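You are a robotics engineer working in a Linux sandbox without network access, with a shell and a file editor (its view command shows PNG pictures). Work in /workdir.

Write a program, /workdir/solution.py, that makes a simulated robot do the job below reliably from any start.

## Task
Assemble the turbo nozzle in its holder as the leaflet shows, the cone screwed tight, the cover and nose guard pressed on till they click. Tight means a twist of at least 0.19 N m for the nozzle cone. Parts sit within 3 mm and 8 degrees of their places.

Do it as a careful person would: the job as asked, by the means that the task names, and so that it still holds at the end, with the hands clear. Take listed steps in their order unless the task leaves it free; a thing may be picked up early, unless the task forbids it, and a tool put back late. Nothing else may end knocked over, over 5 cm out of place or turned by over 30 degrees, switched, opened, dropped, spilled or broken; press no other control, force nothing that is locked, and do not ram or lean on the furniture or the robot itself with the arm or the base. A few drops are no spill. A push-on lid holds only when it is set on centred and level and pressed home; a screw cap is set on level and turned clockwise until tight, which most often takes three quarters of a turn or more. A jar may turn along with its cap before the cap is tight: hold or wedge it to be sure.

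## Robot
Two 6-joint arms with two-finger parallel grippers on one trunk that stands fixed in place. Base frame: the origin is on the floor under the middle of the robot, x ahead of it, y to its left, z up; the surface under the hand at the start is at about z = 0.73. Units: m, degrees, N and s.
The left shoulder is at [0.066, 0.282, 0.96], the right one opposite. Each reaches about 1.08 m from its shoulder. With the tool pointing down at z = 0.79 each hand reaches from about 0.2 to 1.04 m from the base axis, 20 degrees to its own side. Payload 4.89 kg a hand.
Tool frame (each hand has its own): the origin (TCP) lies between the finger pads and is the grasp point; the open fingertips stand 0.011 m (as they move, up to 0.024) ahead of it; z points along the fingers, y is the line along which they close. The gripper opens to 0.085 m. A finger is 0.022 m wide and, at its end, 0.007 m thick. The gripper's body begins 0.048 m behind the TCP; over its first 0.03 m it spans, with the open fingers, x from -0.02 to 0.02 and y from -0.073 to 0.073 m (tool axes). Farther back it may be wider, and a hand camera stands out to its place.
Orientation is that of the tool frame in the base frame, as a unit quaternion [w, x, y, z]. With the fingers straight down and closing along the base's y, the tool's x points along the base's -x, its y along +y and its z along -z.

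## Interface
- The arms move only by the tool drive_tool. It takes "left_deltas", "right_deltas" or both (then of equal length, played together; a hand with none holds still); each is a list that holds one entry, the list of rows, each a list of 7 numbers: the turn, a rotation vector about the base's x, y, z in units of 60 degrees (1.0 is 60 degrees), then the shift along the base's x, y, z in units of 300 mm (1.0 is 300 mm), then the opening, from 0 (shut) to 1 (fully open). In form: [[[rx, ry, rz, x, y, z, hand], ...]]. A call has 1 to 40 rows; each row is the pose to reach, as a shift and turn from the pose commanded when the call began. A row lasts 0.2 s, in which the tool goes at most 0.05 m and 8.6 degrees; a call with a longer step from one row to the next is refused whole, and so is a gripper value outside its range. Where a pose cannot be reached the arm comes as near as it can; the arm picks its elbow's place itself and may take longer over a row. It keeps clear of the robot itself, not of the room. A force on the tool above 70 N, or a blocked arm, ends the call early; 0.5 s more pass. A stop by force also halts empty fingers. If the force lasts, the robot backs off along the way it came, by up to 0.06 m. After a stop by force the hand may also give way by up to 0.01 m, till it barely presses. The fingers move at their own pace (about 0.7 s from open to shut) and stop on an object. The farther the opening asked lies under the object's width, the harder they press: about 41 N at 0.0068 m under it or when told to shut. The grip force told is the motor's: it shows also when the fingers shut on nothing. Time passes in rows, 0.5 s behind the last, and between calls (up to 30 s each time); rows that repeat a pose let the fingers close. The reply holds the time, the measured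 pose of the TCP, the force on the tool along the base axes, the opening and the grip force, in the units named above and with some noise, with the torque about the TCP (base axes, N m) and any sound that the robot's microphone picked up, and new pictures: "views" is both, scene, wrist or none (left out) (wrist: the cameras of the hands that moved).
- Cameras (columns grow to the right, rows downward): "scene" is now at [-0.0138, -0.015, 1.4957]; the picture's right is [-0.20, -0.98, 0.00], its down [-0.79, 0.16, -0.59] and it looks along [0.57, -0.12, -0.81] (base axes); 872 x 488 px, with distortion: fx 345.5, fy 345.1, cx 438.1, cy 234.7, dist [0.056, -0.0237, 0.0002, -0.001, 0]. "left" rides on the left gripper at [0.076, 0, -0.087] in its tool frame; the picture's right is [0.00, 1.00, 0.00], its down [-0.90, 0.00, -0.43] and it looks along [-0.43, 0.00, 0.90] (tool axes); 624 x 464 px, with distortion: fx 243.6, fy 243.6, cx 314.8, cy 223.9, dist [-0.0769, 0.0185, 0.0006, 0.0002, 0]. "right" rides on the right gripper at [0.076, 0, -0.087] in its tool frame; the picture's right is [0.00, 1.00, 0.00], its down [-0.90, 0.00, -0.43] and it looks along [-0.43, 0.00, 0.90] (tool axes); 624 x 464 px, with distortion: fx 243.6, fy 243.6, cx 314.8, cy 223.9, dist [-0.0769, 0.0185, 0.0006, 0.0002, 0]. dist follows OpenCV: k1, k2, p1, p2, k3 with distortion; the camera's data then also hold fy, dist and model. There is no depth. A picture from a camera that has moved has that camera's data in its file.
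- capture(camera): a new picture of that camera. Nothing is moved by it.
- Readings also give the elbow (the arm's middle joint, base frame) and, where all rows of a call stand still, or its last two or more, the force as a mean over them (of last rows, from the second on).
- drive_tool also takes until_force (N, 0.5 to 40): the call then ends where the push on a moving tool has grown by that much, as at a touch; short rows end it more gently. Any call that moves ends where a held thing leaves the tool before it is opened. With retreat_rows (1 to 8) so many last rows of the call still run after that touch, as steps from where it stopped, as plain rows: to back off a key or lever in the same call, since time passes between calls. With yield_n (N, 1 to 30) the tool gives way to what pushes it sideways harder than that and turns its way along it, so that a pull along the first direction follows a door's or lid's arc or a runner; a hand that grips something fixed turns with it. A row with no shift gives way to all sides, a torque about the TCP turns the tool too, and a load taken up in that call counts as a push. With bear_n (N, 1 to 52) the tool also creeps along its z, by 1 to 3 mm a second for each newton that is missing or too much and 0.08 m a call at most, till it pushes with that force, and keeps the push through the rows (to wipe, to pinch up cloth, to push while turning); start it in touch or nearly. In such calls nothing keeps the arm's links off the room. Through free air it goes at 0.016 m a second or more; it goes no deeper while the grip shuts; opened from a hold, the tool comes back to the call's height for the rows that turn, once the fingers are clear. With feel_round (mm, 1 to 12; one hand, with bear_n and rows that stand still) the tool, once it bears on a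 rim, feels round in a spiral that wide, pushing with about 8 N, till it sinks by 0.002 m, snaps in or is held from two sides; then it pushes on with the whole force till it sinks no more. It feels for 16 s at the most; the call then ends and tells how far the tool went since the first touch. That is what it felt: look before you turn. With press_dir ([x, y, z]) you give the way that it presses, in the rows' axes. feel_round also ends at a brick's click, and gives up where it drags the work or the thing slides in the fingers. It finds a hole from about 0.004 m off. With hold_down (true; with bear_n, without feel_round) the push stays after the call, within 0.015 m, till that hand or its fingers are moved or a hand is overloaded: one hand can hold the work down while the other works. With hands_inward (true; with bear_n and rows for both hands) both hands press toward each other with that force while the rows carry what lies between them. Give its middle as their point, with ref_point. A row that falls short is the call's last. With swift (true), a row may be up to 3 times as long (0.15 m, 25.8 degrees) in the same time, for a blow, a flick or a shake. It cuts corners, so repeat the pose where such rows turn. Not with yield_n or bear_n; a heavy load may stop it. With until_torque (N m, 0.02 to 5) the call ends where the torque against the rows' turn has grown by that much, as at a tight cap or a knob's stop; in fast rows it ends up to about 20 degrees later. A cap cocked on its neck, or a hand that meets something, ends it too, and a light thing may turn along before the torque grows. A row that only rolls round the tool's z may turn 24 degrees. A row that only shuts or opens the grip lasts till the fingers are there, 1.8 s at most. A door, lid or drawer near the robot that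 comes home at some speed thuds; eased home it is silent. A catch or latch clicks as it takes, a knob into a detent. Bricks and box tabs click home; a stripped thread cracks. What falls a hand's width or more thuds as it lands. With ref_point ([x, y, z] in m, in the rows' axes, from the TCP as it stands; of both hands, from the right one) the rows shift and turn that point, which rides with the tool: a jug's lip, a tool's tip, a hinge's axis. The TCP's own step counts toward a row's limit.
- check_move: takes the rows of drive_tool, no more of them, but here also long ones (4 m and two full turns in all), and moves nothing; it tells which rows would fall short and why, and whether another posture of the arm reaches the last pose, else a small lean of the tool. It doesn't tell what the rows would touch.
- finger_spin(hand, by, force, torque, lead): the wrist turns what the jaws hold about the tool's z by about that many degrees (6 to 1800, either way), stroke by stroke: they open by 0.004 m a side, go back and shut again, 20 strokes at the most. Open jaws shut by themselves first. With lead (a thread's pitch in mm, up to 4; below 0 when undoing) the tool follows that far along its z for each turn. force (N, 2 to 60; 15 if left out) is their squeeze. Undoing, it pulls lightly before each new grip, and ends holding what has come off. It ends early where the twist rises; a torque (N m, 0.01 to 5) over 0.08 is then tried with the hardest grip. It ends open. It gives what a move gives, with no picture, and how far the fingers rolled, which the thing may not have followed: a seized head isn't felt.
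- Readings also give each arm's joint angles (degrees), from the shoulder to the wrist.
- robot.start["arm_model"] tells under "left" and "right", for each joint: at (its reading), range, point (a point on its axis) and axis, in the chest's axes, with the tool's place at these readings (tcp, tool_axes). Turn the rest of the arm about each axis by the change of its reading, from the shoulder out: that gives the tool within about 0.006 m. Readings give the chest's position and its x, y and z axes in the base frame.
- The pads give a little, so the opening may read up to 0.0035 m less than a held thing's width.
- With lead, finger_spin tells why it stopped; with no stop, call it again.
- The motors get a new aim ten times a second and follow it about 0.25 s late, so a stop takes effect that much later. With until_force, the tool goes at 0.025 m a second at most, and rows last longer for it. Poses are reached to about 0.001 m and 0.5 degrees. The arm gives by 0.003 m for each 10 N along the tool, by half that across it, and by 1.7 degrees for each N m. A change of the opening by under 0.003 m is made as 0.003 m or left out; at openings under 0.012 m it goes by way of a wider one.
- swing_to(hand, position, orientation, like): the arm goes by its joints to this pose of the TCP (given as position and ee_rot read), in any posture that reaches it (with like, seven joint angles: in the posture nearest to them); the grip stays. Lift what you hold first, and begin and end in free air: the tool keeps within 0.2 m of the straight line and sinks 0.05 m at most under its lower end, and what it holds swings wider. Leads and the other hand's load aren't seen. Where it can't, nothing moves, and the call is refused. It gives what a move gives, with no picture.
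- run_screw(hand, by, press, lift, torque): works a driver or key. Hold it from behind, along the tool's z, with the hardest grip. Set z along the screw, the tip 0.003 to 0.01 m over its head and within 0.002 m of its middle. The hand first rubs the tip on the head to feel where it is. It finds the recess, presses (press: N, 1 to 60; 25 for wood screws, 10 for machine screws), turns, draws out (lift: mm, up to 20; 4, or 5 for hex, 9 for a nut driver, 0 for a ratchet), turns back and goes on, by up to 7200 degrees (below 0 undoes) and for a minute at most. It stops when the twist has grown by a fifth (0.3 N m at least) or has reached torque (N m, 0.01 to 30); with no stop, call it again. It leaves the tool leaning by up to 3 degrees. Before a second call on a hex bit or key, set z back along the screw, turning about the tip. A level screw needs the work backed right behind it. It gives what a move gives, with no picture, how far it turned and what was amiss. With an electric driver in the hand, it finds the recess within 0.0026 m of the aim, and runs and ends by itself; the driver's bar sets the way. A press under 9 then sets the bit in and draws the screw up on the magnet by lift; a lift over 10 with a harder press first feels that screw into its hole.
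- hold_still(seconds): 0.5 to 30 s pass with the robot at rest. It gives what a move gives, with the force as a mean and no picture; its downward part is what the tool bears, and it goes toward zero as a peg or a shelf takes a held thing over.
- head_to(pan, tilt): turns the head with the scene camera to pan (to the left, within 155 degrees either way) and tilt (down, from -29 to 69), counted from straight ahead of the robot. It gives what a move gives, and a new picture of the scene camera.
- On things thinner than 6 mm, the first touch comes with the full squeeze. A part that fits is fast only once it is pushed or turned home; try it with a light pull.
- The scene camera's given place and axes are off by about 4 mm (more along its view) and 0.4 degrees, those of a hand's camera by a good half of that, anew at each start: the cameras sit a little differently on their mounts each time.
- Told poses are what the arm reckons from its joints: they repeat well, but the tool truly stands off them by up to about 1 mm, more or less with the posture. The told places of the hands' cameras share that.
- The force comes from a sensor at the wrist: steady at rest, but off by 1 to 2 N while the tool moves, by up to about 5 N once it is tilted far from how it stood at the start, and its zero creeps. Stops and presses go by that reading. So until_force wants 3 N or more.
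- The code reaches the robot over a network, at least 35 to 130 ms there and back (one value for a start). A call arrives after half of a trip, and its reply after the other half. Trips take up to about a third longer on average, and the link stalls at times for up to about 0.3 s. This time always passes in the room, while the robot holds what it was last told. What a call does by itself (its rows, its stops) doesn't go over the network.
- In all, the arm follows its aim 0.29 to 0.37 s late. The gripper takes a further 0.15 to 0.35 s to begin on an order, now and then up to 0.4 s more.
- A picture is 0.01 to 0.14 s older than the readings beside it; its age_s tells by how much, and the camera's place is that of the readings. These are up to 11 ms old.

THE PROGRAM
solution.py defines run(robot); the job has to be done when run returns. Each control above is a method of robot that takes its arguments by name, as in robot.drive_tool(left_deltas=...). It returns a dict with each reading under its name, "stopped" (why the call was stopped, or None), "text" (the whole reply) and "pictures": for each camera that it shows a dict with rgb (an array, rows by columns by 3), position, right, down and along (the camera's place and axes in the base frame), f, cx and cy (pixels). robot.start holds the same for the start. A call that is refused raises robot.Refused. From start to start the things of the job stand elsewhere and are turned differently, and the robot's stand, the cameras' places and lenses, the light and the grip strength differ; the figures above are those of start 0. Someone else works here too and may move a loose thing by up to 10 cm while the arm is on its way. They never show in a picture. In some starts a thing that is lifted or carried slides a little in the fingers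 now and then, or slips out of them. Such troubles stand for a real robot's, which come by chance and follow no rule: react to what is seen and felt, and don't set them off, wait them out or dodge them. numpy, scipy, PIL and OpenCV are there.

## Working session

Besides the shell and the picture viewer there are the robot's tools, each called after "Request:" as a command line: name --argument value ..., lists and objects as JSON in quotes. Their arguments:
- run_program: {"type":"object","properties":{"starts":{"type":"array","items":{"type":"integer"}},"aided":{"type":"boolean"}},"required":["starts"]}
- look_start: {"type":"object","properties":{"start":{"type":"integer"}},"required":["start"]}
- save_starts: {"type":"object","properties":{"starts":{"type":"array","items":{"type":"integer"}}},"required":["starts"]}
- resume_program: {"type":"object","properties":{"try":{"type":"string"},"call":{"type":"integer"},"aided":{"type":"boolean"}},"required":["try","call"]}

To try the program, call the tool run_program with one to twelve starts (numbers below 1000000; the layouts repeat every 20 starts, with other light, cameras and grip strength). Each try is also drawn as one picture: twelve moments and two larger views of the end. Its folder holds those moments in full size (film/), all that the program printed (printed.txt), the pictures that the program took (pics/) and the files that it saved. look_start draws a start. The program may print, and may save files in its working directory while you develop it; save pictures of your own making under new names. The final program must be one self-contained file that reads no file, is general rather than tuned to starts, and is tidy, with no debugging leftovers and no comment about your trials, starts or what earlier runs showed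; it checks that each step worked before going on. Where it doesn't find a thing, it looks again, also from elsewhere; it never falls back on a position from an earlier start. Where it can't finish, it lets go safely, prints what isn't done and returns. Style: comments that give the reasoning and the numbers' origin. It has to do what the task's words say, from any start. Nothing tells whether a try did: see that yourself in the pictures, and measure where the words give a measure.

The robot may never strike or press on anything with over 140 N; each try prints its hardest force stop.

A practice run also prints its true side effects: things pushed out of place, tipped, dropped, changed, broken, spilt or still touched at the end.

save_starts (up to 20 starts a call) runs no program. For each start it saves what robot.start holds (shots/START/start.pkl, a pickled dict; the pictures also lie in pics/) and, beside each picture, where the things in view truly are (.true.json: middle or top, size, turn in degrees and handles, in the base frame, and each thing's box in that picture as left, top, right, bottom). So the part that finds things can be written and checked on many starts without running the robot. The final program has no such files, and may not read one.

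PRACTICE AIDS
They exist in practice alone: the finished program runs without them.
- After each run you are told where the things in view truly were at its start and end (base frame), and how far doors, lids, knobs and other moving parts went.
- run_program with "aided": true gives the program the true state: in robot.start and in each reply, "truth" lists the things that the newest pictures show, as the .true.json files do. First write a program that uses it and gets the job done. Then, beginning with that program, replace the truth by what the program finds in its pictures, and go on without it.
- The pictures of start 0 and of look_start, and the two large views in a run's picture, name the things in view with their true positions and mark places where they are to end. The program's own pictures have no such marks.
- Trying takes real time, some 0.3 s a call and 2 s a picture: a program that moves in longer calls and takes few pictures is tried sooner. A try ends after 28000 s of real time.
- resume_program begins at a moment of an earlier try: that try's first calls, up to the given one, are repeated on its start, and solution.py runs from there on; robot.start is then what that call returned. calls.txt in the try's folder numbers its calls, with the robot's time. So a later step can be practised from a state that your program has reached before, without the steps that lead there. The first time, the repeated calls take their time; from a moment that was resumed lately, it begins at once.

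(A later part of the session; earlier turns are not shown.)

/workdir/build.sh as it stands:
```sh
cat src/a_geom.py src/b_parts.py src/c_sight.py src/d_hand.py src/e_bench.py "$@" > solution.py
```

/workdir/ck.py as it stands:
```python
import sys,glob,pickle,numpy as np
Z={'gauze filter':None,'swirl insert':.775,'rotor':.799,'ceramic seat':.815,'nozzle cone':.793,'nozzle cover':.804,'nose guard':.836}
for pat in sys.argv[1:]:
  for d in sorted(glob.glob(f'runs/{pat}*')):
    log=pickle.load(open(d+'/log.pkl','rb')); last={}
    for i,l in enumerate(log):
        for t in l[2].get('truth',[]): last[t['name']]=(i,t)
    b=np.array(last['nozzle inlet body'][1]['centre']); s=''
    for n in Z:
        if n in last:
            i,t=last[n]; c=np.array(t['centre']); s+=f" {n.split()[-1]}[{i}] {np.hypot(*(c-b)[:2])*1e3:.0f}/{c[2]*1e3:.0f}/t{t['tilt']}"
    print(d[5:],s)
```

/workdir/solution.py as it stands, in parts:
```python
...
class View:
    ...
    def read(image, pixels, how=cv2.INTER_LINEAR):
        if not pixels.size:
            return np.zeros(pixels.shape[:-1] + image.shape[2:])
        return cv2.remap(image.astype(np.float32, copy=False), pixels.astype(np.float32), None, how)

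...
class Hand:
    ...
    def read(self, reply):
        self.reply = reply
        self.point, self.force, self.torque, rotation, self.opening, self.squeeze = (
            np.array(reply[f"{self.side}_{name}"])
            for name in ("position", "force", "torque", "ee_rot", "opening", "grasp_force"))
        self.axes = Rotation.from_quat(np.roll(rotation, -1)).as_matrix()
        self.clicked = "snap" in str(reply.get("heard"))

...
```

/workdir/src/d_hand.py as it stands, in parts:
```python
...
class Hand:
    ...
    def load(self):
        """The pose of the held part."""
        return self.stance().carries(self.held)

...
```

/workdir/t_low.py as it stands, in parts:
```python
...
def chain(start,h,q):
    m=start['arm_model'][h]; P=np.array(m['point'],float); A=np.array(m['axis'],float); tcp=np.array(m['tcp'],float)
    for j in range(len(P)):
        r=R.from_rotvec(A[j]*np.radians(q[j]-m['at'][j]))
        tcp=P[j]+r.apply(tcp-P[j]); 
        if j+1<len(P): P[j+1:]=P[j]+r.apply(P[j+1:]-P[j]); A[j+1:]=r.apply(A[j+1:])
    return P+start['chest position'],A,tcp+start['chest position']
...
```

```bash
cd /workdir && grep -B2 -A3 "bears \(7.9\|8.5\|6.8\)" runs/04[1-6]*/notes.txt | cut -c1-160
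```

```text
runs/041_start84/notes.txt-[163] shut nozzle cone 0.0416 23.7 [1.7 0.5 0.8]
runs/041_start84/notes.txt-[166] slid nozzle cone 0 0.42 0.42 0.0416 T(705 30 878 t0 y70) off[-1. -0. -1.] dt-0
runs/041_start84/notes.txt:[169] bears 8.5 [0. 0. 0.] [0.15 0.06] [ 1.  -0.2 -2.3]
runs/041_start84/notes.txt-[170] stroke 7.5 -85 [ 1.3 -0.3  2.9] [0.   0.2  0.06] 0.0416
runs/041_start84/notes.txt-[175] shut nozzle cone 0.0416 29.8 [ 1.   2.8 -0.2]
runs/041_start84/notes.txt-[176] stroke 6.7 -85 [-0.1 -0.1  3.5] [0.   0.13 0.06] 0.0416
--
runs/042_start101/notes.txt-[129] shut nozzle cone 0.042 35.9 [0.2 0.9 0. ]
runs/042_start101/notes.txt-[132] slid nozzle cone 0 0.34 0.34 0.042 T(655 -20 878 t0 y-36) off[ 0. -1. -1.] dt-0
runs/042_start101/notes.txt:[135] bears 6.8 [0. 0. 0.] [-0.28  0.08] [ 0.2  0.5 -2.2]
runs/042_start101/notes.txt-[136] stroke 5 -156 [-0.4  0.6  0.7] [-0.09 -0.08  0.07] 0.0416
runs/042_start101/notes.txt-[141] shut nozzle cone 0.0416 43.5 [-0.1  0.6  2.3]
runs/042_start101/notes.txt-[142] stroke 4 -156 [0.7 0.5 2.3] [-0.11  0.03  0.04] 0.0416
--
runs/046_start149/notes.txt-[246] shut nozzle cone 0.0425 27.0 [-0.1 -0.1  0.8]
runs/046_start149/notes.txt-[249] slid nozzle cone 0.5 0.27 0.25 0.042 T(801 17 876 t3 y-38) off[1. 1. 2.] dt3
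runs/046_start149/notes.txt:[253] bears 7.9 [0. 0. 0.] [0.91 0.28] [ 2.8  0.1 -0.5]
runs/046_start149/notes.txt-[254] stroke 4.8 -148 [-0.5  3.9  2.2] [0.3  0.12 0.05] 0.042
runs/046_start149/notes.txt-[259] shut nozzle cone 0.0425 30.0 [2.7 0.8 0.7]
runs/046_start149/notes.txt-[260] stroke 3.7 -148 [-0.2  2.9  3.8] [0.25 0.14 0.04] 0.042
```

Request:
run_program --starts '[149,89,147,152,153,154,155,156,157,158,159]' --aided true

```text
start 149: the program ran to its end; ended at 733 s after 257 calls; force stops 0; side effects: none; picture: runs/047_start149/film.png
truly, at the start (base frame, m): gauze filter middle [0.803, 0.131, 0.742], turned -116.0 degrees; swirl insert middle [0.722, -0.065, 0.741], turned 35.0 degrees; rotor middle [0.631, -0.073, 0.748], turned -65.0 degrees; ceramic seat middle [0.577, -0.076, 0.734], turned -14.0 degrees; nozzle cone middle [0.887, 0.072, 0.749], turned 131.0 degrees; nozzle cover middle [0.714, -0.151, 0.752], turned -40.0 degrees; nose guard middle [0.654, -0.028, 0.736], turned -136.0 degrees; nozzle inlet body middle [0.803, 0.018, 0.751], turned -135.0 degrees; leaflet middle [1.012, -0.137, 0.863], turned -138.0 degrees
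truly, at the end (base frame, m): nozzle cone middle [0.803, 0.017, 0.793], turned -180.0 degrees; nozzle cover middle [0.803, 0.017, 0.804], turned 82.0 degrees; nose guard middle [0.803, 0.017, 0.836], turned -136.0 degrees
The nozzle is assembled.

start 89: the program ran to its end; ended at 785 s after 260 calls; force stops 0; side effects: none; picture: runs/047_start89/film.png
truly, at the start (base frame, m): gauze filter middle [0.803, 0.131, 0.742], turned -116.0 degrees; swirl insert middle [0.722, -0.065, 0.741], turned 35.0 degrees; rotor middle [0.631, -0.073, 0.748], turned -65.0 degrees; ceramic seat middle [0.577, -0.076, 0.734], turned -14.0 degrees; nozzle cone middle [0.887, 0.072, 0.749], turned 131.0 degrees; nozzle cover middle [0.714, -0.151, 0.752], turned -40.0 degrees; nose guard middle [0.654, -0.028, 0.736], turned -136.0 degrees; nozzle inlet body middle [0.803, 0.018, 0.751], turned -135.0 degrees; leaflet middle [1.012, -0.137, 0.863], turned -138.0 degrees
truly, at the end (base frame, m): nozzle cone middle [0.803, 0.018, 0.793], turned -178.0 degrees; nozzle cover middle [0.803, 0.018, 0.804], turned 82.0 degrees; nose guard middle [0.803, 0.018, 0.836], turned -136.0 degrees
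The nozzle is assembled.

start 147: the program ran to its end; ended at 785 s after 261 calls; force stops 0; side effects: none; picture: runs/047_start147/film.png
truly, at the start (base frame, m): gauze filter middle [0.637, 0.067, 0.742], turned 172.0 degrees; swirl insert middle [0.841, 0.019, 0.741], turned -86.0 degrees; rotor middle [0.756, 0.209, 0.748], turned 153.0 degrees; ceramic seat middle [0.675, -0.005, 0.734], turned -41.0 degrees; nozzle cone middle [0.724, -0.14, 0.749], turned -28.0 degrees; nozzle cover middle [0.793, 0.086, 0.752], turned -37.0 degrees; nose guard middle [0.857, -0.033, 0.736], turned 80.0 degrees; yellow tray middle [0.755, 0.31, 0.741], turned -90.0 degrees; nozzle inlet body middle [0.755, -0.02, 0.751], turned -90.0 degrees; new piston middle [0.695, 0.585, 0.752], turned -90.0 degrees
truly, at the end (base frame, m): nozzle cone middle [0.755, -0.02, 0.793], turned -85.0 degrees; nozzle cover middle [0.755, -0.02, 0.804], turned -110.0 degrees; nose guard middle [0.755, -0.02, 0.836], turned 81.0 degrees; new piston middle [0.695, 0.585, 0.752], turned -90.0 degrees
The nozzle is assembled.

start 152: the program ran to its end; ended at 762 s after 257 calls; force stops 0; side effects: none; picture: runs/047_start152/film.png
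truly, at the start (base frame, m): gauze filter middle [0.861, 0.168, 0.742], turned -1.0 degrees; swirl insert middle [0.838, -0.073, 0.741], turned -39.0 degrees; rotor middle [0.693, -0.066, 0.748], turned -169.0 degrees; ceramic seat middle [0.581, -0.022, 0.734], turned 79.0 degrees; nozzle cone middle [0.845, 0.061, 0.749], turned -70.0 degrees; nozzle cover middle [0.721, -0.14, 0.752], turned -12.0 degrees; nose guard middle [0.81, -0.2, 0.736], turned 17.0 degrees; yellow tray middle [0.755, 0.31, 0.741], turned -90.0 degrees; nozzle inlet body middle [0.755, -0.02, 0.751], turned -90.0 degrees
truly, at the end (base frame, m): swirl insert middle [0.755, -0.02, 0.775], turned -42.0 degrees; rotor middle [0.755, -0.02, 0.799], turned -172.0 degrees; ceramic seat middle [0.755, -0.02, 0.815], turned 77.0 degrees; nozzle cone middle [0.755, -0.02, 0.793], turned -32.0 degrees; nozzle cover middle [0.755, -0.02, 0.804], turned 116.0 degrees; nose guard middle [0.755, -0.02, 0.836], turned 18.0 degrees; new piston middle [0.695, 0.585, 0.752], turned -90.0 degrees
truly, parts that move: light switch rocker turns from -7 (shut) to 7 (open) degrees: 7 at the start, 7 to 7 on the way, 7 at the end
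The nozzle is assembled.

start 153: the program ran to its end; ended at 796 s after 278 calls; force stops 0; side effects: none; picture: runs/047_start153/film.png
truly, at the start (base frame, m): gauze filter middle [0.691, 0.036, 0.742], turned -96.0 degrees; swirl insert middle [0.441, -0.245, 0.741], turned 24.0 degrees; rotor middle [0.535, -0.01, 0.748], turned -114.0 degrees; ceramic seat middle [0.636, 0.034, 0.734], turned -87.0 degrees; nozzle cone middle [0.689, -0.11, 0.749], turned 177.0 degrees; nozzle cover middle [0.548, -0.282, 0.752], turned -111.0 degrees; nose guard middle [0.511, -0.085, 0.736], turned -33.0 degrees; yellow tray middle [0.605, 0.21, 0.741], turned -90.0 degrees; leaflet middle [0.879, 0.37, 0.863], turned -90.0 degrees; nozzle inlet body middle [0.605, -0.12, 0.751], turned -90.0 degrees; leaflet middle [0.855, -0.09, 0.863], turned -92.0 degrees; light switch rocker middle [0.983, 0.15, 1.193], turned to 7.0 degrees (shut -7.0, open 7.0); new piston middle [0.545, 0.485, 0.752], turned -90.0 degrees; rusty piston middle [0.705, 0.555, 0.752], turned -90.0 degrees
truly, at the end (base frame, m): rotor middle [0.605, -0.12, 0.799], turned -117.0 degrees; ceramic seat middle [0.605, -0.12, 0.815], turned -90.0 degrees; nozzle cone middle [0.605, -0.12, 0.793], turned -103.0 degrees; nozzle cover middle [0.605, -0.12, 0.804], turned -63.0 degrees; nose guard middle [0.605, -0.12, 0.836], turned -32.0 degrees; new piston middle [0.545, 0.485, 0.752], turned -90.0 degrees; rusty piston middle [0.705, 0.555, 0.752], turned -90.0 degrees
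truly, parts that move: light switch rocker turns from -7 (shut) to 7 (open) degrees: 7 at the start, 7 to 7 on the way, 7 at the end
The nozzle is assembled.

start 154: the program ran to its end; ended at 727 s after 247 calls; force stops 0; side effects: none; picture: runs/047_start154/film.png
truly, at the start (base frame, m): gauze filter middle [0.543, 0.014, 0.742], turned -122.0 degrees; swirl insert middle [0.817, 0.11, 0.741], turned 178.0 degrees; rotor middle [0.688, -0.102, 0.748], turned -51.0 degrees; ceramic seat middle [0.792, -0.13, 0.734], turned 44.0 degrees; nozzle cone middle [0.75, 0.142, 0.749], turned 31.0 degrees; nozzle cover middle [0.798, -0.059, 0.752], turned -75.0 degrees; nose guard middle [0.595, -0.092, 0.736], turned -71.0 degrees; yellow tray middle [0.705, 0.36, 0.741], turned -90.0 degrees; nozzle inlet body middle [0.705, 0.03, 0.751], turned -90.0 degrees
truly, at the end (base frame, m): swirl insert middle [0.705, 0.03, 0.775], turned 176.0 degrees; rotor middle [0.705, 0.03, 0.799], turned -53.0 degrees; nozzle cone middle [0.705, 0.03, 0.793], turned -23.0 degrees; nozzle cover middle [0.705, 0.03, 0.804], turned 94.0 degrees; nose guard middle [0.705, 0.03, 0.836], turned -70.0 degrees; new piston middle [0.645, 0.635, 0.752], turned -90.0 degrees
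The nozzle is assembled.

start 155: the program ran to its end; ended at 793 s after 274 calls; force stops 0; side effects: none; picture: runs/047_start155/film.png
truly, at the start (base frame, m): gauze filter middle [0.521, -0.08, 0.742], turned 97.0 degrees; swirl insert middle [0.765, 0.12, 0.741], turned 32.0 degrees; rotor middle [0.621, 0.125, 0.748], turned -106.0 degrees; ceramic seat middle [0.769, 0.072, 0.734], turned 101.0 degrees; nozzle cone middle [0.722, -0.064, 0.749], turned 37.0 degrees; nozzle cover middle [0.499, 0.08, 0.752], turned -109.0 degrees; nose guard middle [0.483, -0.143, 0.736], turned -59.0 degrees; nozzle inlet body middle [0.655, 0.03, 0.751], turned -90.0 degrees; yellow tray middle [0.655, 0.36, 0.741], turned -90.0 degrees; leaflet middle [0.914, 0.053, 0.863], turned -89.0 degrees
truly, at the end (base frame, m): swirl insert middle [0.655, 0.03, 0.775], turned 30.0 degrees; rotor middle [0.655, 0.03, 0.799], turned -108.0 degrees; ceramic seat middle [0.655, 0.03, 0.815], turned 99.0 degrees; nozzle cone middle [0.655, 0.03, 0.793], turned 111.0 degrees; nozzle cover middle [0.655, 0.03, 0.804], turned 90.0 degrees; nose guard middle [0.655, 0.03, 0.836], turned -50.0 degrees; new piston middle [0.595, 0.635, 0.752], turned -90.0 degrees
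nose guard: it slipped out of the fingers; trying again.
The nozzle is assembled.

start 156: the program ran to its end; ended at 679 s after 242 calls; force stops 0; side effects: none; picture: runs/047_start156/film.png
truly, at the start (base frame, m): gauze filter middle [0.509, 0.096, 0.742], turned -46.0 degrees; swirl insert middle [0.615, 0.293, 0.741], turned 104.0 degrees; rotor middle [0.645, -0.007, 0.748], turned -35.0 degrees; ceramic seat middle [0.599, -0.036, 0.734], turned -7.0 degrees; nozzle cone middle [0.694, 0.149, 0.749], turned 134.0 degrees; nozzle cover middle [0.537, -0.028, 0.752], turned -82.0 degrees; nose guard middle [0.643, -0.101, 0.736], turned 53.0 degrees; yellow tray middle [0.605, 0.41, 0.741], turned -90.0 degrees; nozzle inlet body middle [0.605, 0.08, 0.751], turned -90.0 degrees
truly, at the end (base frame, m): nozzle cone middle [0.605, 0.08, 0.793], turned -24.0 degrees; nozzle cover middle [0.605, 0.08, 0.804], turned -81.0 degrees; nose guard middle [0.605, 0.08, 0.836], turned 53.0 degrees; new piston middle [0.545, 0.685, 0.752], turned -90.0 degrees; yellow tray middle [0.605, 0.41, 0.741], turned -90.0 degrees
The nozzle is assembled.

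start 157: the program ran to its end; ended at 775 s after 256 calls; force stops 0; side effects: none; picture: runs/047_start157/film.png
truly, at the start (base frame, m): gauze filter middle [0.581, 0.025, 0.742], turned -108.0 degrees; swirl insert middle [0.578, 0.122, 0.741], turned 0.0 degrees; rotor middle [0.519, 0.159, 0.748], turned 119.0 degrees; ceramic seat middle [0.55, -0.106, 0.734], turned -120.0 degrees; nozzle cone middle [0.76, 0.042, 0.749], turned 47.0 degrees; nozzle cover middle [0.642, 0.195, 0.752], turned 90.0 degrees; nose guard middle [0.464, 0.171, 0.736], turned 3.0 degrees; yellow tray middle [0.655, 0.41, 0.741], turned -90.0 degrees; nozzle inlet body middle [0.655, 0.08, 0.751], turned -90.0 degrees
truly, at the end (base frame, m): nozzle cone middle [0.655, 0.08, 0.793], turned -32.0 degrees; nozzle cover middle [0.655, 0.08, 0.804], turned -91.0 degrees; nose guard middle [0.655, 0.08, 0.836], turned 3.0 degrees; new piston middle [0.595, 0.685, 0.752], turned -90.0 degrees; yellow tray middle [0.655, 0.41, 0.741], turned -90.0 degrees
The nozzle is assembled.

start 158: the program ran to its end; ended at 729 s after 268 calls; force stops 0; side effects: none; picture: runs/047_start158/film.png
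truly, at the start (base frame, m): gauze filter middle [0.709, -0.163, 0.742], turned 156.0 degrees; swirl insert middle [0.669, 0.088, 0.741], turned -54.0 degrees; rotor middle [0.519, -0.15, 0.748], turned 46.0 degrees; ceramic seat middle [0.628, 0.017, 0.734], turned 90.0 degrees; nozzle cone middle [0.598, -0.086, 0.749], turned -80.0 degrees; nozzle cover middle [0.515, -0.001, 0.752], turned 53.0 degrees; nose guard middle [0.663, -0.24, 0.736], turned 135.0 degrees; nozzle inlet body middle [0.655, -0.07, 0.751], turned -90.0 degrees; yellow tray middle [0.655, 0.26, 0.741], turned -90.0 degrees; leaflet middle [0.857, -0.111, 0.863], turned -92.0 degrees
truly, at the end (base frame, m): gauze filter middle [0.655, -0.07, 0.764], turned 154.0 degrees; swirl insert middle [0.655, -0.07, 0.775], turned -56.0 degrees; ceramic seat middle [0.655, -0.07, 0.815], turned 88.0 degrees; nozzle cone middle [0.655, -0.07, 0.793], turned 88.0 degrees; nozzle cover middle [0.655, -0.07, 0.804], turned -128.0 degrees; nose guard middle [0.655, -0.07, 0.836], turned 135.0 degrees; new piston middle [0.595, 0.535, 0.752], turned -90.0 degrees
The nozzle is assembled.

start 159: the program ran to its end; ended at 699 s after 241 calls; force stops 0; side effects: none; picture: runs/047_start159/film.png
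truly, at the start (base frame, m): gauze filter middle [0.517, -0.002, 0.742], turned 76.0 degrees; swirl insert middle [0.509, -0.151, 0.741], turned 97.0 degrees; rotor middle [0.608, -0.157, 0.748], turned -2.0 degrees; ceramic seat middle [0.561, -0.192, 0.734], turned 49.0 degrees; nozzle cone middle [0.773, 0.153, 0.749], turned -94.0 degrees; nozzle cover middle [0.769, -0.14, 0.752], turned 101.0 degrees; nose guard middle [0.754, 0.059, 0.736], turned -31.0 degrees; yellow tray middle [0.655, 0.31, 0.741], turned -90.0 degrees; nozzle inlet body middle [0.655, -0.02, 0.751], turned -90.0 degrees; leaflet middle [0.929, 0.47, 0.863], turned -90.0 degrees; leaflet middle [0.923, 0.031, 0.863], turned -90.0 degrees; new piston middle [0.595, 0.585, 0.752], turned -90.0 degrees; light switch rocker middle [1.034, 0.25, 1.193], turned to 7.0 degrees (shut -7.0, open 7.0)
truly, at the end (base frame, m): nozzle cone middle [0.655, -0.02, 0.793], turned -3.0 degrees; nozzle cover middle [0.655, -0.02, 0.804], turned 90.0 degrees; nose guard middle [0.655, -0.02, 0.836], turned -31.0 degrees; new piston middle [0.595, 0.585, 0.752], turned -90.0 degrees
truly, parts that move: light switch rocker turns from -7 (shut) to 7 (open) degrees: 7 at the start, 7 to 7 on the way, 7 at the end
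The nozzle is assembled.
```

```bash
cd /workdir && python3 t_low.py 047 1 | paste - - | cut -c1-110; python3 sm.py 047 | cut -c1-170 | grep -v "^=="; python3 ck.py 047 | cut -c1-170; cat > t_clear.py <<'E'
from t_low import *
# clearance of arm links to the leaflet planes and the wall (from the true body pose)
res=[]
for f in sorted(glob.glob(f'runs/{sys.argv[1]}*/log.pkl')):
    log=pickle.load(open(f,'rb')); st=log[0][2]
    T=[t for n,k,d in log for t in d.get('truth',[])]
    body=[t for t in T if t['name']=='nozzle inlet body'][0]; c=np.array(body['centre']); yaw=np.radians(body['yaw']+90)
    back=np.array([np.cos(yaw),np.sin(yaw),0]); left=np.array([-back[1],back[0],0])
    ls=[t for t in T if t['name']=='leaflet']
    if not ls: continue
    L=min(ls,key=lambda t:abs((np.array(t['centre'])-c)@left)); lc=np.array(L['centre']); ly=np.radians(L['yaw']+90)
    b=np.array([np.cos(ly),np.sin(ly),0]); l=np.array([-b[1],b[0],0]); up=np.array([0,0,1.])*np.cos(np.radians(27))+b*np.sin(np.radians(27)); nrm=np.cross(l,up)
    best=[9,0,''],[9,0,'']
    for i,(n,k,d) in enumerate(log[5:],5):
        if 'refused' in d: continue
        h='left' if 'left_deltas' in k else 'right'
        P,A,tcp=chain(st,h,d[h+'_joint angles'])
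        for name,p in (('elbow',P[3]),('w1',P[4]),('w2',P[5]),('w3',P[6]),('fore',(P[3]+P[4])/2)):
            q=p-lc; dist=np.linalg.norm([q@nrm,max(0,abs(q@up)-.15),max(0,abs(q@l)-.21)])
            if dist<best[0][0]: best[0][:]=dist,i,name
            w=.379-(p-c)@back
            if w<best[1][0]: best[1][:]=w,i,name
    print(f[5:18],'leaflet %.3f %d %s'%tuple(best[0]),' wall %.3f %d %s'%tuple(best[1]))
E
python3 t_clear.py 04[67]
```

```text
runs/047_start147/log.pkl	   202 left [419.8 176.3 176.3  88.9] pitch 62 tcp 22.4 [-1.7, -2.0, 0.6] stopped in
runs/047_start149/log.pkl	   198 left [473.1 144.8 144.8  87.8] pitch 62 tcp 21.4 [-0.4, -0.4, 2.9] stopped in
runs/047_start152/log.pkl	   199 right [436.7 169.8 169.8  87.3] pitch 62 tcp 21.7 [-1.9, -0.5, 2.4] stopped i
runs/047_start153/log.pkl	   156 right [525.3 210.1 210.1  87.5] pitch 62 tcp 20.7 [0.8, -0.5, -0.8] stopped i
runs/047_start154/log.pkl	   186 right [321.1 211.8 211.9  86.3] pitch 62 tcp 20.4 [3.7, 0.0, 3.5] stopped in 
runs/047_start155/log.pkl	   132 right [516.6 193.9 193.9  87.3] pitch 62 tcp 21.3 [-0.5, -0.3, -1.5] stopped 
runs/047_start156/log.pkl	   186 left [477.3 212.4 212.5  87.4] pitch 62 tcp 21.0 [-1.0, 0.5, 2.0] stopped in 
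runs/047_start157/log.pkl	   201 left [453.3 210.4 210.4  87. ] pitch 62 tcp 21.1 [-1.5, -1.5, 3.6] stopped in
runs/047_start158/log.pkl	   144 right [530.7 206.  206.1  88.2] pitch 62 tcp 21.8 [-0.3, 2.4, 2.4] stopped in
runs/047_start159/log.pkl	   118 left [384.9 214.9 214.9  88.2] pitch 62 tcp 22.0 [0.1, 1.8, -0.7] stopped in 
runs/047_start89/log.pkl	   118 left [420.9 203.5 203.5  87.8] pitch 62 tcp 21.5 [-2.1, 1.6, 3.5] stopped in r
   [58] seen swirl insert 0 [ 425.04 -258.53  742.21] tilt 0 0 dz -0.3 T(346 -235 741 t0 y26)
   [144] slid nozzle cone 2 0.51 0.39 0.0418 T(655 30 874 t0 y106) off[ 0. -0.  3.] dt-0
   [238] SOUND ['heard: thud']
   [238] MISHAP nose guard: it slipped out of the fingers []
   [58] seen swirl insert 0 [562.26 105.7  741.23] tilt 0 0 dz -0.3 T(576 205 741 t0 y7)
   [106] propped 0.34 [598.11 -86.36 749.32] tilt 102 -80
047_start147  filter[261] 0/764/t0 insert[261] 0/775/t0 rotor[261] 0/799/t0 seat[261] 1/815/t0 cone[261] 0/793/t0 cover[261] 0/804/t0 guard[261] 0/836/t0
047_start149  filter[257] 1/764/t0 insert[257] 1/775/t0 rotor[257] 1/799/t0 seat[257] 0/815/t0 cone[257] 0/793/t0 cover[257] 0/804/t0 guard[257] 0/836/t0
047_start152  filter[257] 0/764/t0 insert[257] 0/775/t0 rotor[257] 0/799/t0 seat[257] 0/815/t0 cone[257] 0/793/t0 cover[257] 0/804/t0 guard[257] 0/836/t0
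047_start153  filter[278] 0/764/t0 insert[278] 0/775/t0 rotor[278] 0/799/t0 seat[278] 0/815/t0 cone[278] 0/793/t0 cover[278] 0/804/t0 guard[278] 0/836/t0
047_start154  filter[247] 0/764/t0 insert[247] 0/775/t0 rotor[247] 0/799/t0 seat[247] 0/815/t0 cone[247] 0/793/t0 cover[247] 0/804/t0 guard[247] 0/836/t0
047_start155  filter[274] 0/764/t0 insert[274] 0/775/t0 rotor[274] 0/799/t0 seat[274] 0/815/t0 cone[274] 0/793/t0 cover[274] 0/804/t0 guard[274] 0/836/t0
047_start156  filter[242] 0/764/t0 insert[242] 0/775/t0 rotor[242] 0/799/t0 seat[242] 0/815/t0 cone[242] 0/793/t0 cover[242] 0/804/t0 guard[242] 0/836/t0
047_start157  filter[256] 0/764/t0 insert[256] 0/775/t0 rotor[256] 0/799/t0 seat[256] 0/815/t0 cone[256] 0/793/t0 cover[256] 0/804/t0 guard[256] 0/836/t0
047_start158  filter[268] 0/764/t0 insert[268] 0/775/t0 rotor[268] 0/799/t0 seat[268] 0/815/t0 cone[268] 0/793/t0 cover[268] 0/804/t0 guard[268] 0/836/t0
047_start159  filter[241] 0/764/t0 insert[241] 0/775/t0 rotor[241] 0/799/t0 seat[241] 0/815/t0 cone[241] 0/793/t0 cover[241] 0/804/t0 guard[241] 0/836/t0
047_start89  filter[260] 0/764/t0 insert[260] 1/775/t0 rotor[260] 1/799/t0 seat[260] 1/815/t0 cone[260] 1/793/t0 cover[260] 1/804/t0 guard[260] 1/836/t0
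046_start140/ leaflet 0.145 94 w3  wall 0.253 90 w3
046_start141/ leaflet 0.176 69 w3  wall 0.280 66 w3
046_start142/ leaflet 0.140 75 w3  wall 0.257 75 w3
046_start143/ leaflet 0.154 215 w3  wall 0.295 212 w3
046_start144/ leaflet 0.174 234 w3  wall 0.274 114 w3
046_start145/ leaflet 0.161 97 w3  wall 0.274 97 w3
046_start146/ leaflet 0.188 175 w3  wall 0.292 44 w3
046_start147/ leaflet 0.168 63 w3  wall 0.260 63 w3
046_start148/ leaflet 0.161 63 w1  wall 0.229 65 w1
046_start149/ leaflet 0.207 302 w3  wall 0.274 11 w1
046_start150/ leaflet 0.138 62 w3  wall 0.237 62 w3
046_start151/ leaflet 0.147 251 w3  wall 0.269 254 w3
047_start147/ leaflet 0.170 237 w3  wall 0.277 240 w3
047_start149/ leaflet 0.208 11 w1  wall 0.273 11 w1
047_start152/ leaflet 0.174 45 w3  wall 0.273 48 w3
047_start153/ leaflet 0.151 133 w3  wall 0.277 133 w3
047_start154/ leaflet 0.137 178 w3  wall 0.263 111 w3
047_start155/ leaflet 0.145 93 w3  wall 0.264 89 w3
047_start156/ leaflet 0.185 115 w3  wall 0.283 115 w3
047_start157/ leaflet 0.181 116 w3  wall 0.273 111 w3
047_start158/ leaflet 0.153 43 w3  wall 0.325 43 w3
047_start159/ leaflet 0.144 110 w3  wall 0.259 106 w3
047_start89/l leaflet 0.204 11 w1  wall 0.269 11 w1
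```

```bash
cd /workdir && sed -n 30,60p chaos.py; sh build.sh src/f_job.py devlog2.py chaos.py
```

```text
                st=self.placing(b.nozzle+heading(r.uniform(0,360))*r.uniform(.003,.009)+UP*(h.part.entry+.006),yaw,0)
            note('FORCED',p,st.point)
            b.travel(h,st); h.move(opening=h.opening+.008)
    _phase[0]='travel'
    try: return _lower(self,yaw)
    finally: _phase[0]=''
Job.lower_onto_nozzle=_chaos_lower
_allow=Job.allow_for_sliding
def _chaos_allow(self): _allow(self); _phase[0]='hover'
Job.allow_for_sliding=_chaos_allow
_run1=run
def run(robot):
    r=_rng[0]=np.random.default_rng(int(robot.start['pictures']['scene']['rgb'].sum()))
    for i in r.choice(7,NCHAOS,replace=False):
        _plan.append((PARTS[i].name,str(r.choice(MODES)),round(r.uniform(.3,.9),2)))
    _run1(robot)
NCHAOS=4; MODES=["travel","near","near","beside"]
```

Request:
run_program --starts '[73,81,169,167,172,165]' --aided true

```text
start 73: the program ran to its end; ended at 1687 s after 547 calls; force stops 0; side effects: none; picture: runs/048_start73/film.png
truly, at the start (base frame, m): gauze filter middle [0.691, 0.035, 0.742], turned -96.0 degrees; swirl insert middle [0.441, -0.245, 0.741], turned 24.0 degrees; rotor middle [0.535, -0.01, 0.748], turned -114.0 degrees; ceramic seat middle [0.636, 0.034, 0.734], turned -87.0 degrees; nozzle cone middle [0.689, -0.11, 0.749], turned 177.0 degrees; nozzle cover middle [0.548, -0.283, 0.752], turned -111.0 degrees; nose guard middle [0.511, -0.085, 0.736], turned -33.0 degrees; yellow tray middle [0.605, 0.21, 0.741], turned -90.0 degrees; nozzle inlet body middle [0.605, -0.12, 0.751], turned -90.0 degrees; light switch rocker middle [0.984, 0.15, 1.193], turned to 7.0 degrees (shut -7.0,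 open 7.0); leaflet middle [0.855, -0.091, 0.863], turned -92.0 degrees; leaflet middle [0.879, 0.37, 0.863], turned -90.0 degrees
truly, at the end (base frame, m): rotor middle [0.605, -0.12, 0.799], turned -136.0 degrees; ceramic seat middle [0.605, -0.12, 0.815], turned 138.0 degrees; nozzle cone middle [0.605, -0.12, 0.793], turned -141.0 degrees; nozzle cover middle [0.605, -0.12, 0.804], turned -62.0 degrees; nose guard middle [0.605, -0.12, 0.836], turned -33.0 degrees; new piston middle [0.545, 0.485, 0.752], turned -90.0 degrees; rusty piston middle [0.705, 0.555, 0.752], turned -90.0 degrees
truly, parts that move: light switch rocker turns from -7 (shut) to 7 (open) degrees: 7 at the start, 7 to 7 on the way, 7 at the end
gauze filter: it slipped out of the fingers; trying again.
rotor: it slipped out of the fingers; trying again.
rotor: it lay askew on the nozzle; trying again.
rotor: it slipped out of the fingers; trying again.
ceramic seat: it slipped out of the fingers; trying again.
ceramic seat: the fingers met something on the way down; trying again.
ceramic seat: the fingers met something on the way down; trying again.
ceramic seat: the fingers did not get hold of it; trying again.
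ceramic seat: the fingers met something on the way down; trying again.
ceramic seat: the fingers met something on the way down; trying again.
ceramic seat: the fingers met something on the way down; trying again.
nozzle cone: it slipped out of the fingers; trying again.
The nozzle is assembled.

start 81: the program ran to its end; ended at 1217 s after 399 calls; force stops 0; side effects: none; picture: runs/048_start81/film.png
truly, at the start (base frame, m): gauze filter middle [0.585, 0.087, 0.742], turned -64.0 degrees; swirl insert middle [0.753, 0.159, 0.741], turned 135.0 degrees; rotor middle [0.603, -0.104, 0.748], turned 156.0 degrees; ceramic seat middle [0.594, -0.182, 0.734], turned -34.0 degrees; nozzle cone middle [0.658, 0.115, 0.749], turned 49.0 degrees; nozzle cover middle [0.663, -0.243, 0.752], turned 179.0 degrees; nose guard middle [0.528, -0.175, 0.736], turned 102.0 degrees; yellow tray middle [0.655, 0.31, 0.741], turned -90.0 degrees; nozzle inlet body middle [0.655, -0.02, 0.751], turned -90.0 degrees; new piston middle [0.595, 0.585, 0.752], turned -90.0 degrees; leaflet middle [0.929, -0.02, 0.863], turned -90.0 degrees; leaflet middle [0.929, 0.47, 0.863], turned -90.0 degrees
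truly, at the end (base frame, m): swirl insert middle [0.655, -0.02, 0.775], turned 135.0 degrees; rotor middle [0.655, -0.019, 0.799], turned -23.0 degrees; ceramic seat middle [0.655, -0.019, 0.815], turned -46.0 degrees; nozzle cone middle [0.655, -0.02, 0.793], turned -117.0 degrees; nozzle cover middle [0.655, -0.02, 0.804], turned 82.0 degrees; nose guard middle [0.655, -0.02, 0.836], turned 96.0 degrees; new piston middle [0.595, 0.585, 0.752], turned -90.0 degrees
truly, parts that move: light switch rocker turns from -7 (shut) to 7 (open) degrees: 7 at the start, 7 to 7 on the way, 7 at the end
rotor: it slipped out of the fingers; trying again.
ceramic seat: it slipped out of the fingers; trying again.
nozzle cone: it slipped out of the fingers; trying again.
nose guard: it slipped out of the fingers; trying again.
nose guard: it lay askew on the nozzle; trying again.
The nozzle is assembled.

start 169: the program ran to its end; ended at 981 s after 321 calls; force stops 0; side effects: none; picture: runs/048_start169/film.png
truly, at the start (base frame, m): gauze filter middle [0.803, 0.131, 0.742], turned -116.0 degrees; swirl insert middle [0.722, -0.065, 0.741], turned 35.0 degrees; rotor middle [0.631, -0.073, 0.748], turned -65.0 degrees; ceramic seat middle [0.577, -0.076, 0.734], turned -14.0 degrees; nozzle cone middle [0.887, 0.072, 0.749], turned 131.0 degrees; nozzle cover middle [0.714, -0.151, 0.752], turned -40.0 degrees; nose guard middle [0.654, -0.028, 0.736], turned -136.0 degrees; nozzle inlet body middle [0.803, 0.018, 0.751], turned -135.0 degrees
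truly, at the end (base frame, m): nozzle cone middle [0.803, 0.017, 0.793], turned -177.0 degrees; nozzle cover middle [0.803, 0.017, 0.804], turned 69.0 degrees; nose guard middle [0.803, 0.018, 0.836], turned -139.0 degrees
swirl insert: it slipped out of the fingers; trying again.
ceramic seat: it slipped out of the fingers; trying again.
nozzle cover: it slipped out of the fingers; trying again.
nose guard: it slipped out of the fingers; trying again.
The nozzle is assembled.

start 167: the program ran to its end; ended at 1407 s after 465 calls; force stops 0; side effects: none; picture: runs/048_start167/film.png
truly, at the start (base frame, m): gauze filter middle [0.637, 0.067, 0.742], turned 172.0 degrees; swirl insert middle [0.841, 0.019, 0.741], turned -86.0 degrees; rotor middle [0.756, 0.208, 0.748], turned 153.0 degrees; ceramic seat middle [0.675, -0.005, 0.734], turned -41.0 degrees; nozzle cone middle [0.724, -0.141, 0.749], turned -28.0 degrees; nozzle cover middle [0.793, 0.085, 0.752], turned -37.0 degrees; nose guard middle [0.857, -0.034, 0.736], turned 80.0 degrees; yellow tray middle [0.755, 0.31, 0.741], turned -90.0 degrees; new piston middle [0.695, 0.585, 0.752], turned -90.0 degrees; nozzle inlet body middle [0.755, -0.02, 0.751], turned -90.0 degrees
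truly, at the end (base frame, m): nozzle cone middle [0.755, -0.02, 0.793], turned -83.0 degrees; nozzle cover middle [0.755, -0.02, 0.804], turned -158.0 degrees; nose guard middle [0.755, -0.02, 0.836], turned 80.0 degrees; new piston middle [0.695, 0.585, 0.752], turned -90.0 degrees
swirl insert: it slipped out of the fingers; trying again.
swirl insert: it lay askew on the nozzle; trying again.
rotor: it slipped out of the fingers; trying again.
ceramic seat: it slipped out of the fingers; trying again.
nozzle cone: it slipped out of the fingers; trying again.
nozzle cover: it slipped out of the fingers; trying again.
The nozzle is assembled.

start 172: the program ran to its end; ended at 1485 s after 499 calls; force stops 0; side effects: none; picture: runs/048_start172/film.png
truly, at the start (base frame, m): gauze filter middle [0.861, 0.168, 0.742], turned -1.0 degrees; swirl insert middle [0.838, -0.073, 0.741], turned -39.0 degrees; rotor middle [0.693, -0.066, 0.748], turned -169.0 degrees; ceramic seat middle [0.581, -0.022, 0.734], turned 79.0 degrees; nozzle cone middle [0.845, 0.061, 0.749], turned -70.0 degrees; nozzle cover middle [0.721, -0.14, 0.752], turned -12.0 degrees; nose guard middle [0.81, -0.2, 0.736], turned 17.0 degrees; yellow tray middle [0.755, 0.31, 0.741], turned -90.0 degrees; nozzle inlet body middle [0.755, -0.02, 0.751], turned -90.0 degrees
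truly, at the end (base frame, m): swirl insert middle [0.755, -0.02, 0.775], turned -40.0 degrees; rotor middle [0.755, -0.02, 0.799], turned -163.0 degrees; ceramic seat middle [0.755, -0.02, 0.815], turned 89.0 degrees; nozzle cone middle [0.755, -0.02, 0.793], turned -27.0 degrees; nozzle cover middle [0.755, -0.02, 0.804], turned 123.0 degrees; nose guard middle [0.755, -0.02, 0.836], turned 17.0 degrees; new piston middle [0.695, 0.585, 0.752], turned -90.0 degrees
truly, parts that move: light switch rocker turns from -7 (shut) to 7 (open) degrees: 7 at the start, 7 to 7 on the way, 7 at the end
gauze filter: it slipped out of the fingers; trying again.
rotor: it slipped out of the fingers; trying again.
ceramic seat: it does not go down onto its place; trying again.
ceramic seat: it lay askew on the nozzle; trying again.
nozzle cone: it slipped out of the fingers; trying again.
nozzle cone: it slipped out of the fingers; trying again.
nozzle cover: it slipped out of the fingers; trying again.
The nozzle is assembled.

start 165: the program ran to its end; ended at 1411 s after 444 calls; force stops 0; side effects: none; picture: runs/048_start165/film.png
truly, at the start (base frame, m): gauze filter middle [0.655, -0.058, 0.742], turned 125.0 degrees; swirl insert middle [0.858, 0.141, 0.741], turned 38.0 degrees; rotor middle [0.587, 0.002, 0.748], turned 7.0 degrees; ceramic seat middle [0.794, 0.12, 0.734], turned -178.0 degrees; nozzle cone middle [0.83, -0.142, 0.749], turned -110.0 degrees; nozzle cover middle [0.821, -0.283, 0.752], turned -76.0 degrees; nose guard middle [0.624, -0.134, 0.736], turned 69.0 degrees; yellow tray middle [0.755, 0.26, 0.741], turned -90.0 degrees; new piston middle [0.695, 0.535, 0.752], turned -90.0 degrees; leaflet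 middle [1.029, 0.42, 0.863], turned -90.0 degrees; nozzle inlet body middle [0.755, -0.07, 0.751], turned -90.0 degrees; rusty piston middle [0.855, 0.605, 0.752], turned -90.0 degrees
truly, at the end (base frame, m): swirl insert middle [0.755, -0.07, 0.775], turned 20.0 degrees; rotor middle [0.755, -0.07, 0.799], turned 5.0 degrees; ceramic seat middle [0.755, -0.07, 0.815], turned 179.0 degrees; nozzle cone middle [0.755, -0.07, 0.793], turned 178.0 degrees; nozzle cover middle [0.755, -0.07, 0.804], turned 81.0 degrees; nose guard middle [0.755, -0.07, 0.836], turned 74.0 degrees; new piston middle [0.695, 0.535, 0.752], turned -90.0 degrees
truly, parts that move: light switch rocker turns from -7 (shut) to 7 (open) degrees: 7 at the start, 7 to 7 on the way, 7 at the end
gauze filter: it slipped out of the fingers; trying again.
swirl insert: it slipped out of the fingers; trying again.
nozzle cone: it slipped out of the fingers; trying again.
nozzle cone: the fingers met something on the way down; trying again.
nozzle cone: the fingers met something on the way down; trying again.
nose guard: it slipped out of the fingers; trying again.
The nozzle is assembled.
```

```bash
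cd /workdir && cat final.sh && sh final.sh && wc solution.py && awk 'length>120' solution.py; grep -n "note(\|truth\|DBG" solution.py; python3 -c "import ast;ast.parse(open('solution.py').read());print('ok')"; ls src; ls runs | tail -20
```

```text
cat src/a_geom.py src/b_parts.py src/c_sight.py src/d_hand.py src/e_bench.py src/f_job.py | grep -v '# DBG$' | python3 -c "
import sys,re
s=sys.stdin.read()
s=re.sub(r'\n\n\n+(    +\S)',r'\n\n\1',s)
s=re.sub(r'\n+(# -{60,} )',r'\n\n\n\1',s)
open('solution.py','w').write(s)"
 1377  9547 74876 solution.py
ok
a_geom.py
b_parts.py
c_sight.py
d_hand.py
e_bench.py
f_job.py
046_start149
046_start150
046_start151
047_start147
047_start149
047_start152
047_start153
047_start154
047_start155
047_start156
047_start157
047_start158
047_start159
047_start89
048_start165
048_start167
048_start169
048_start172
048_start73
048_start81
```

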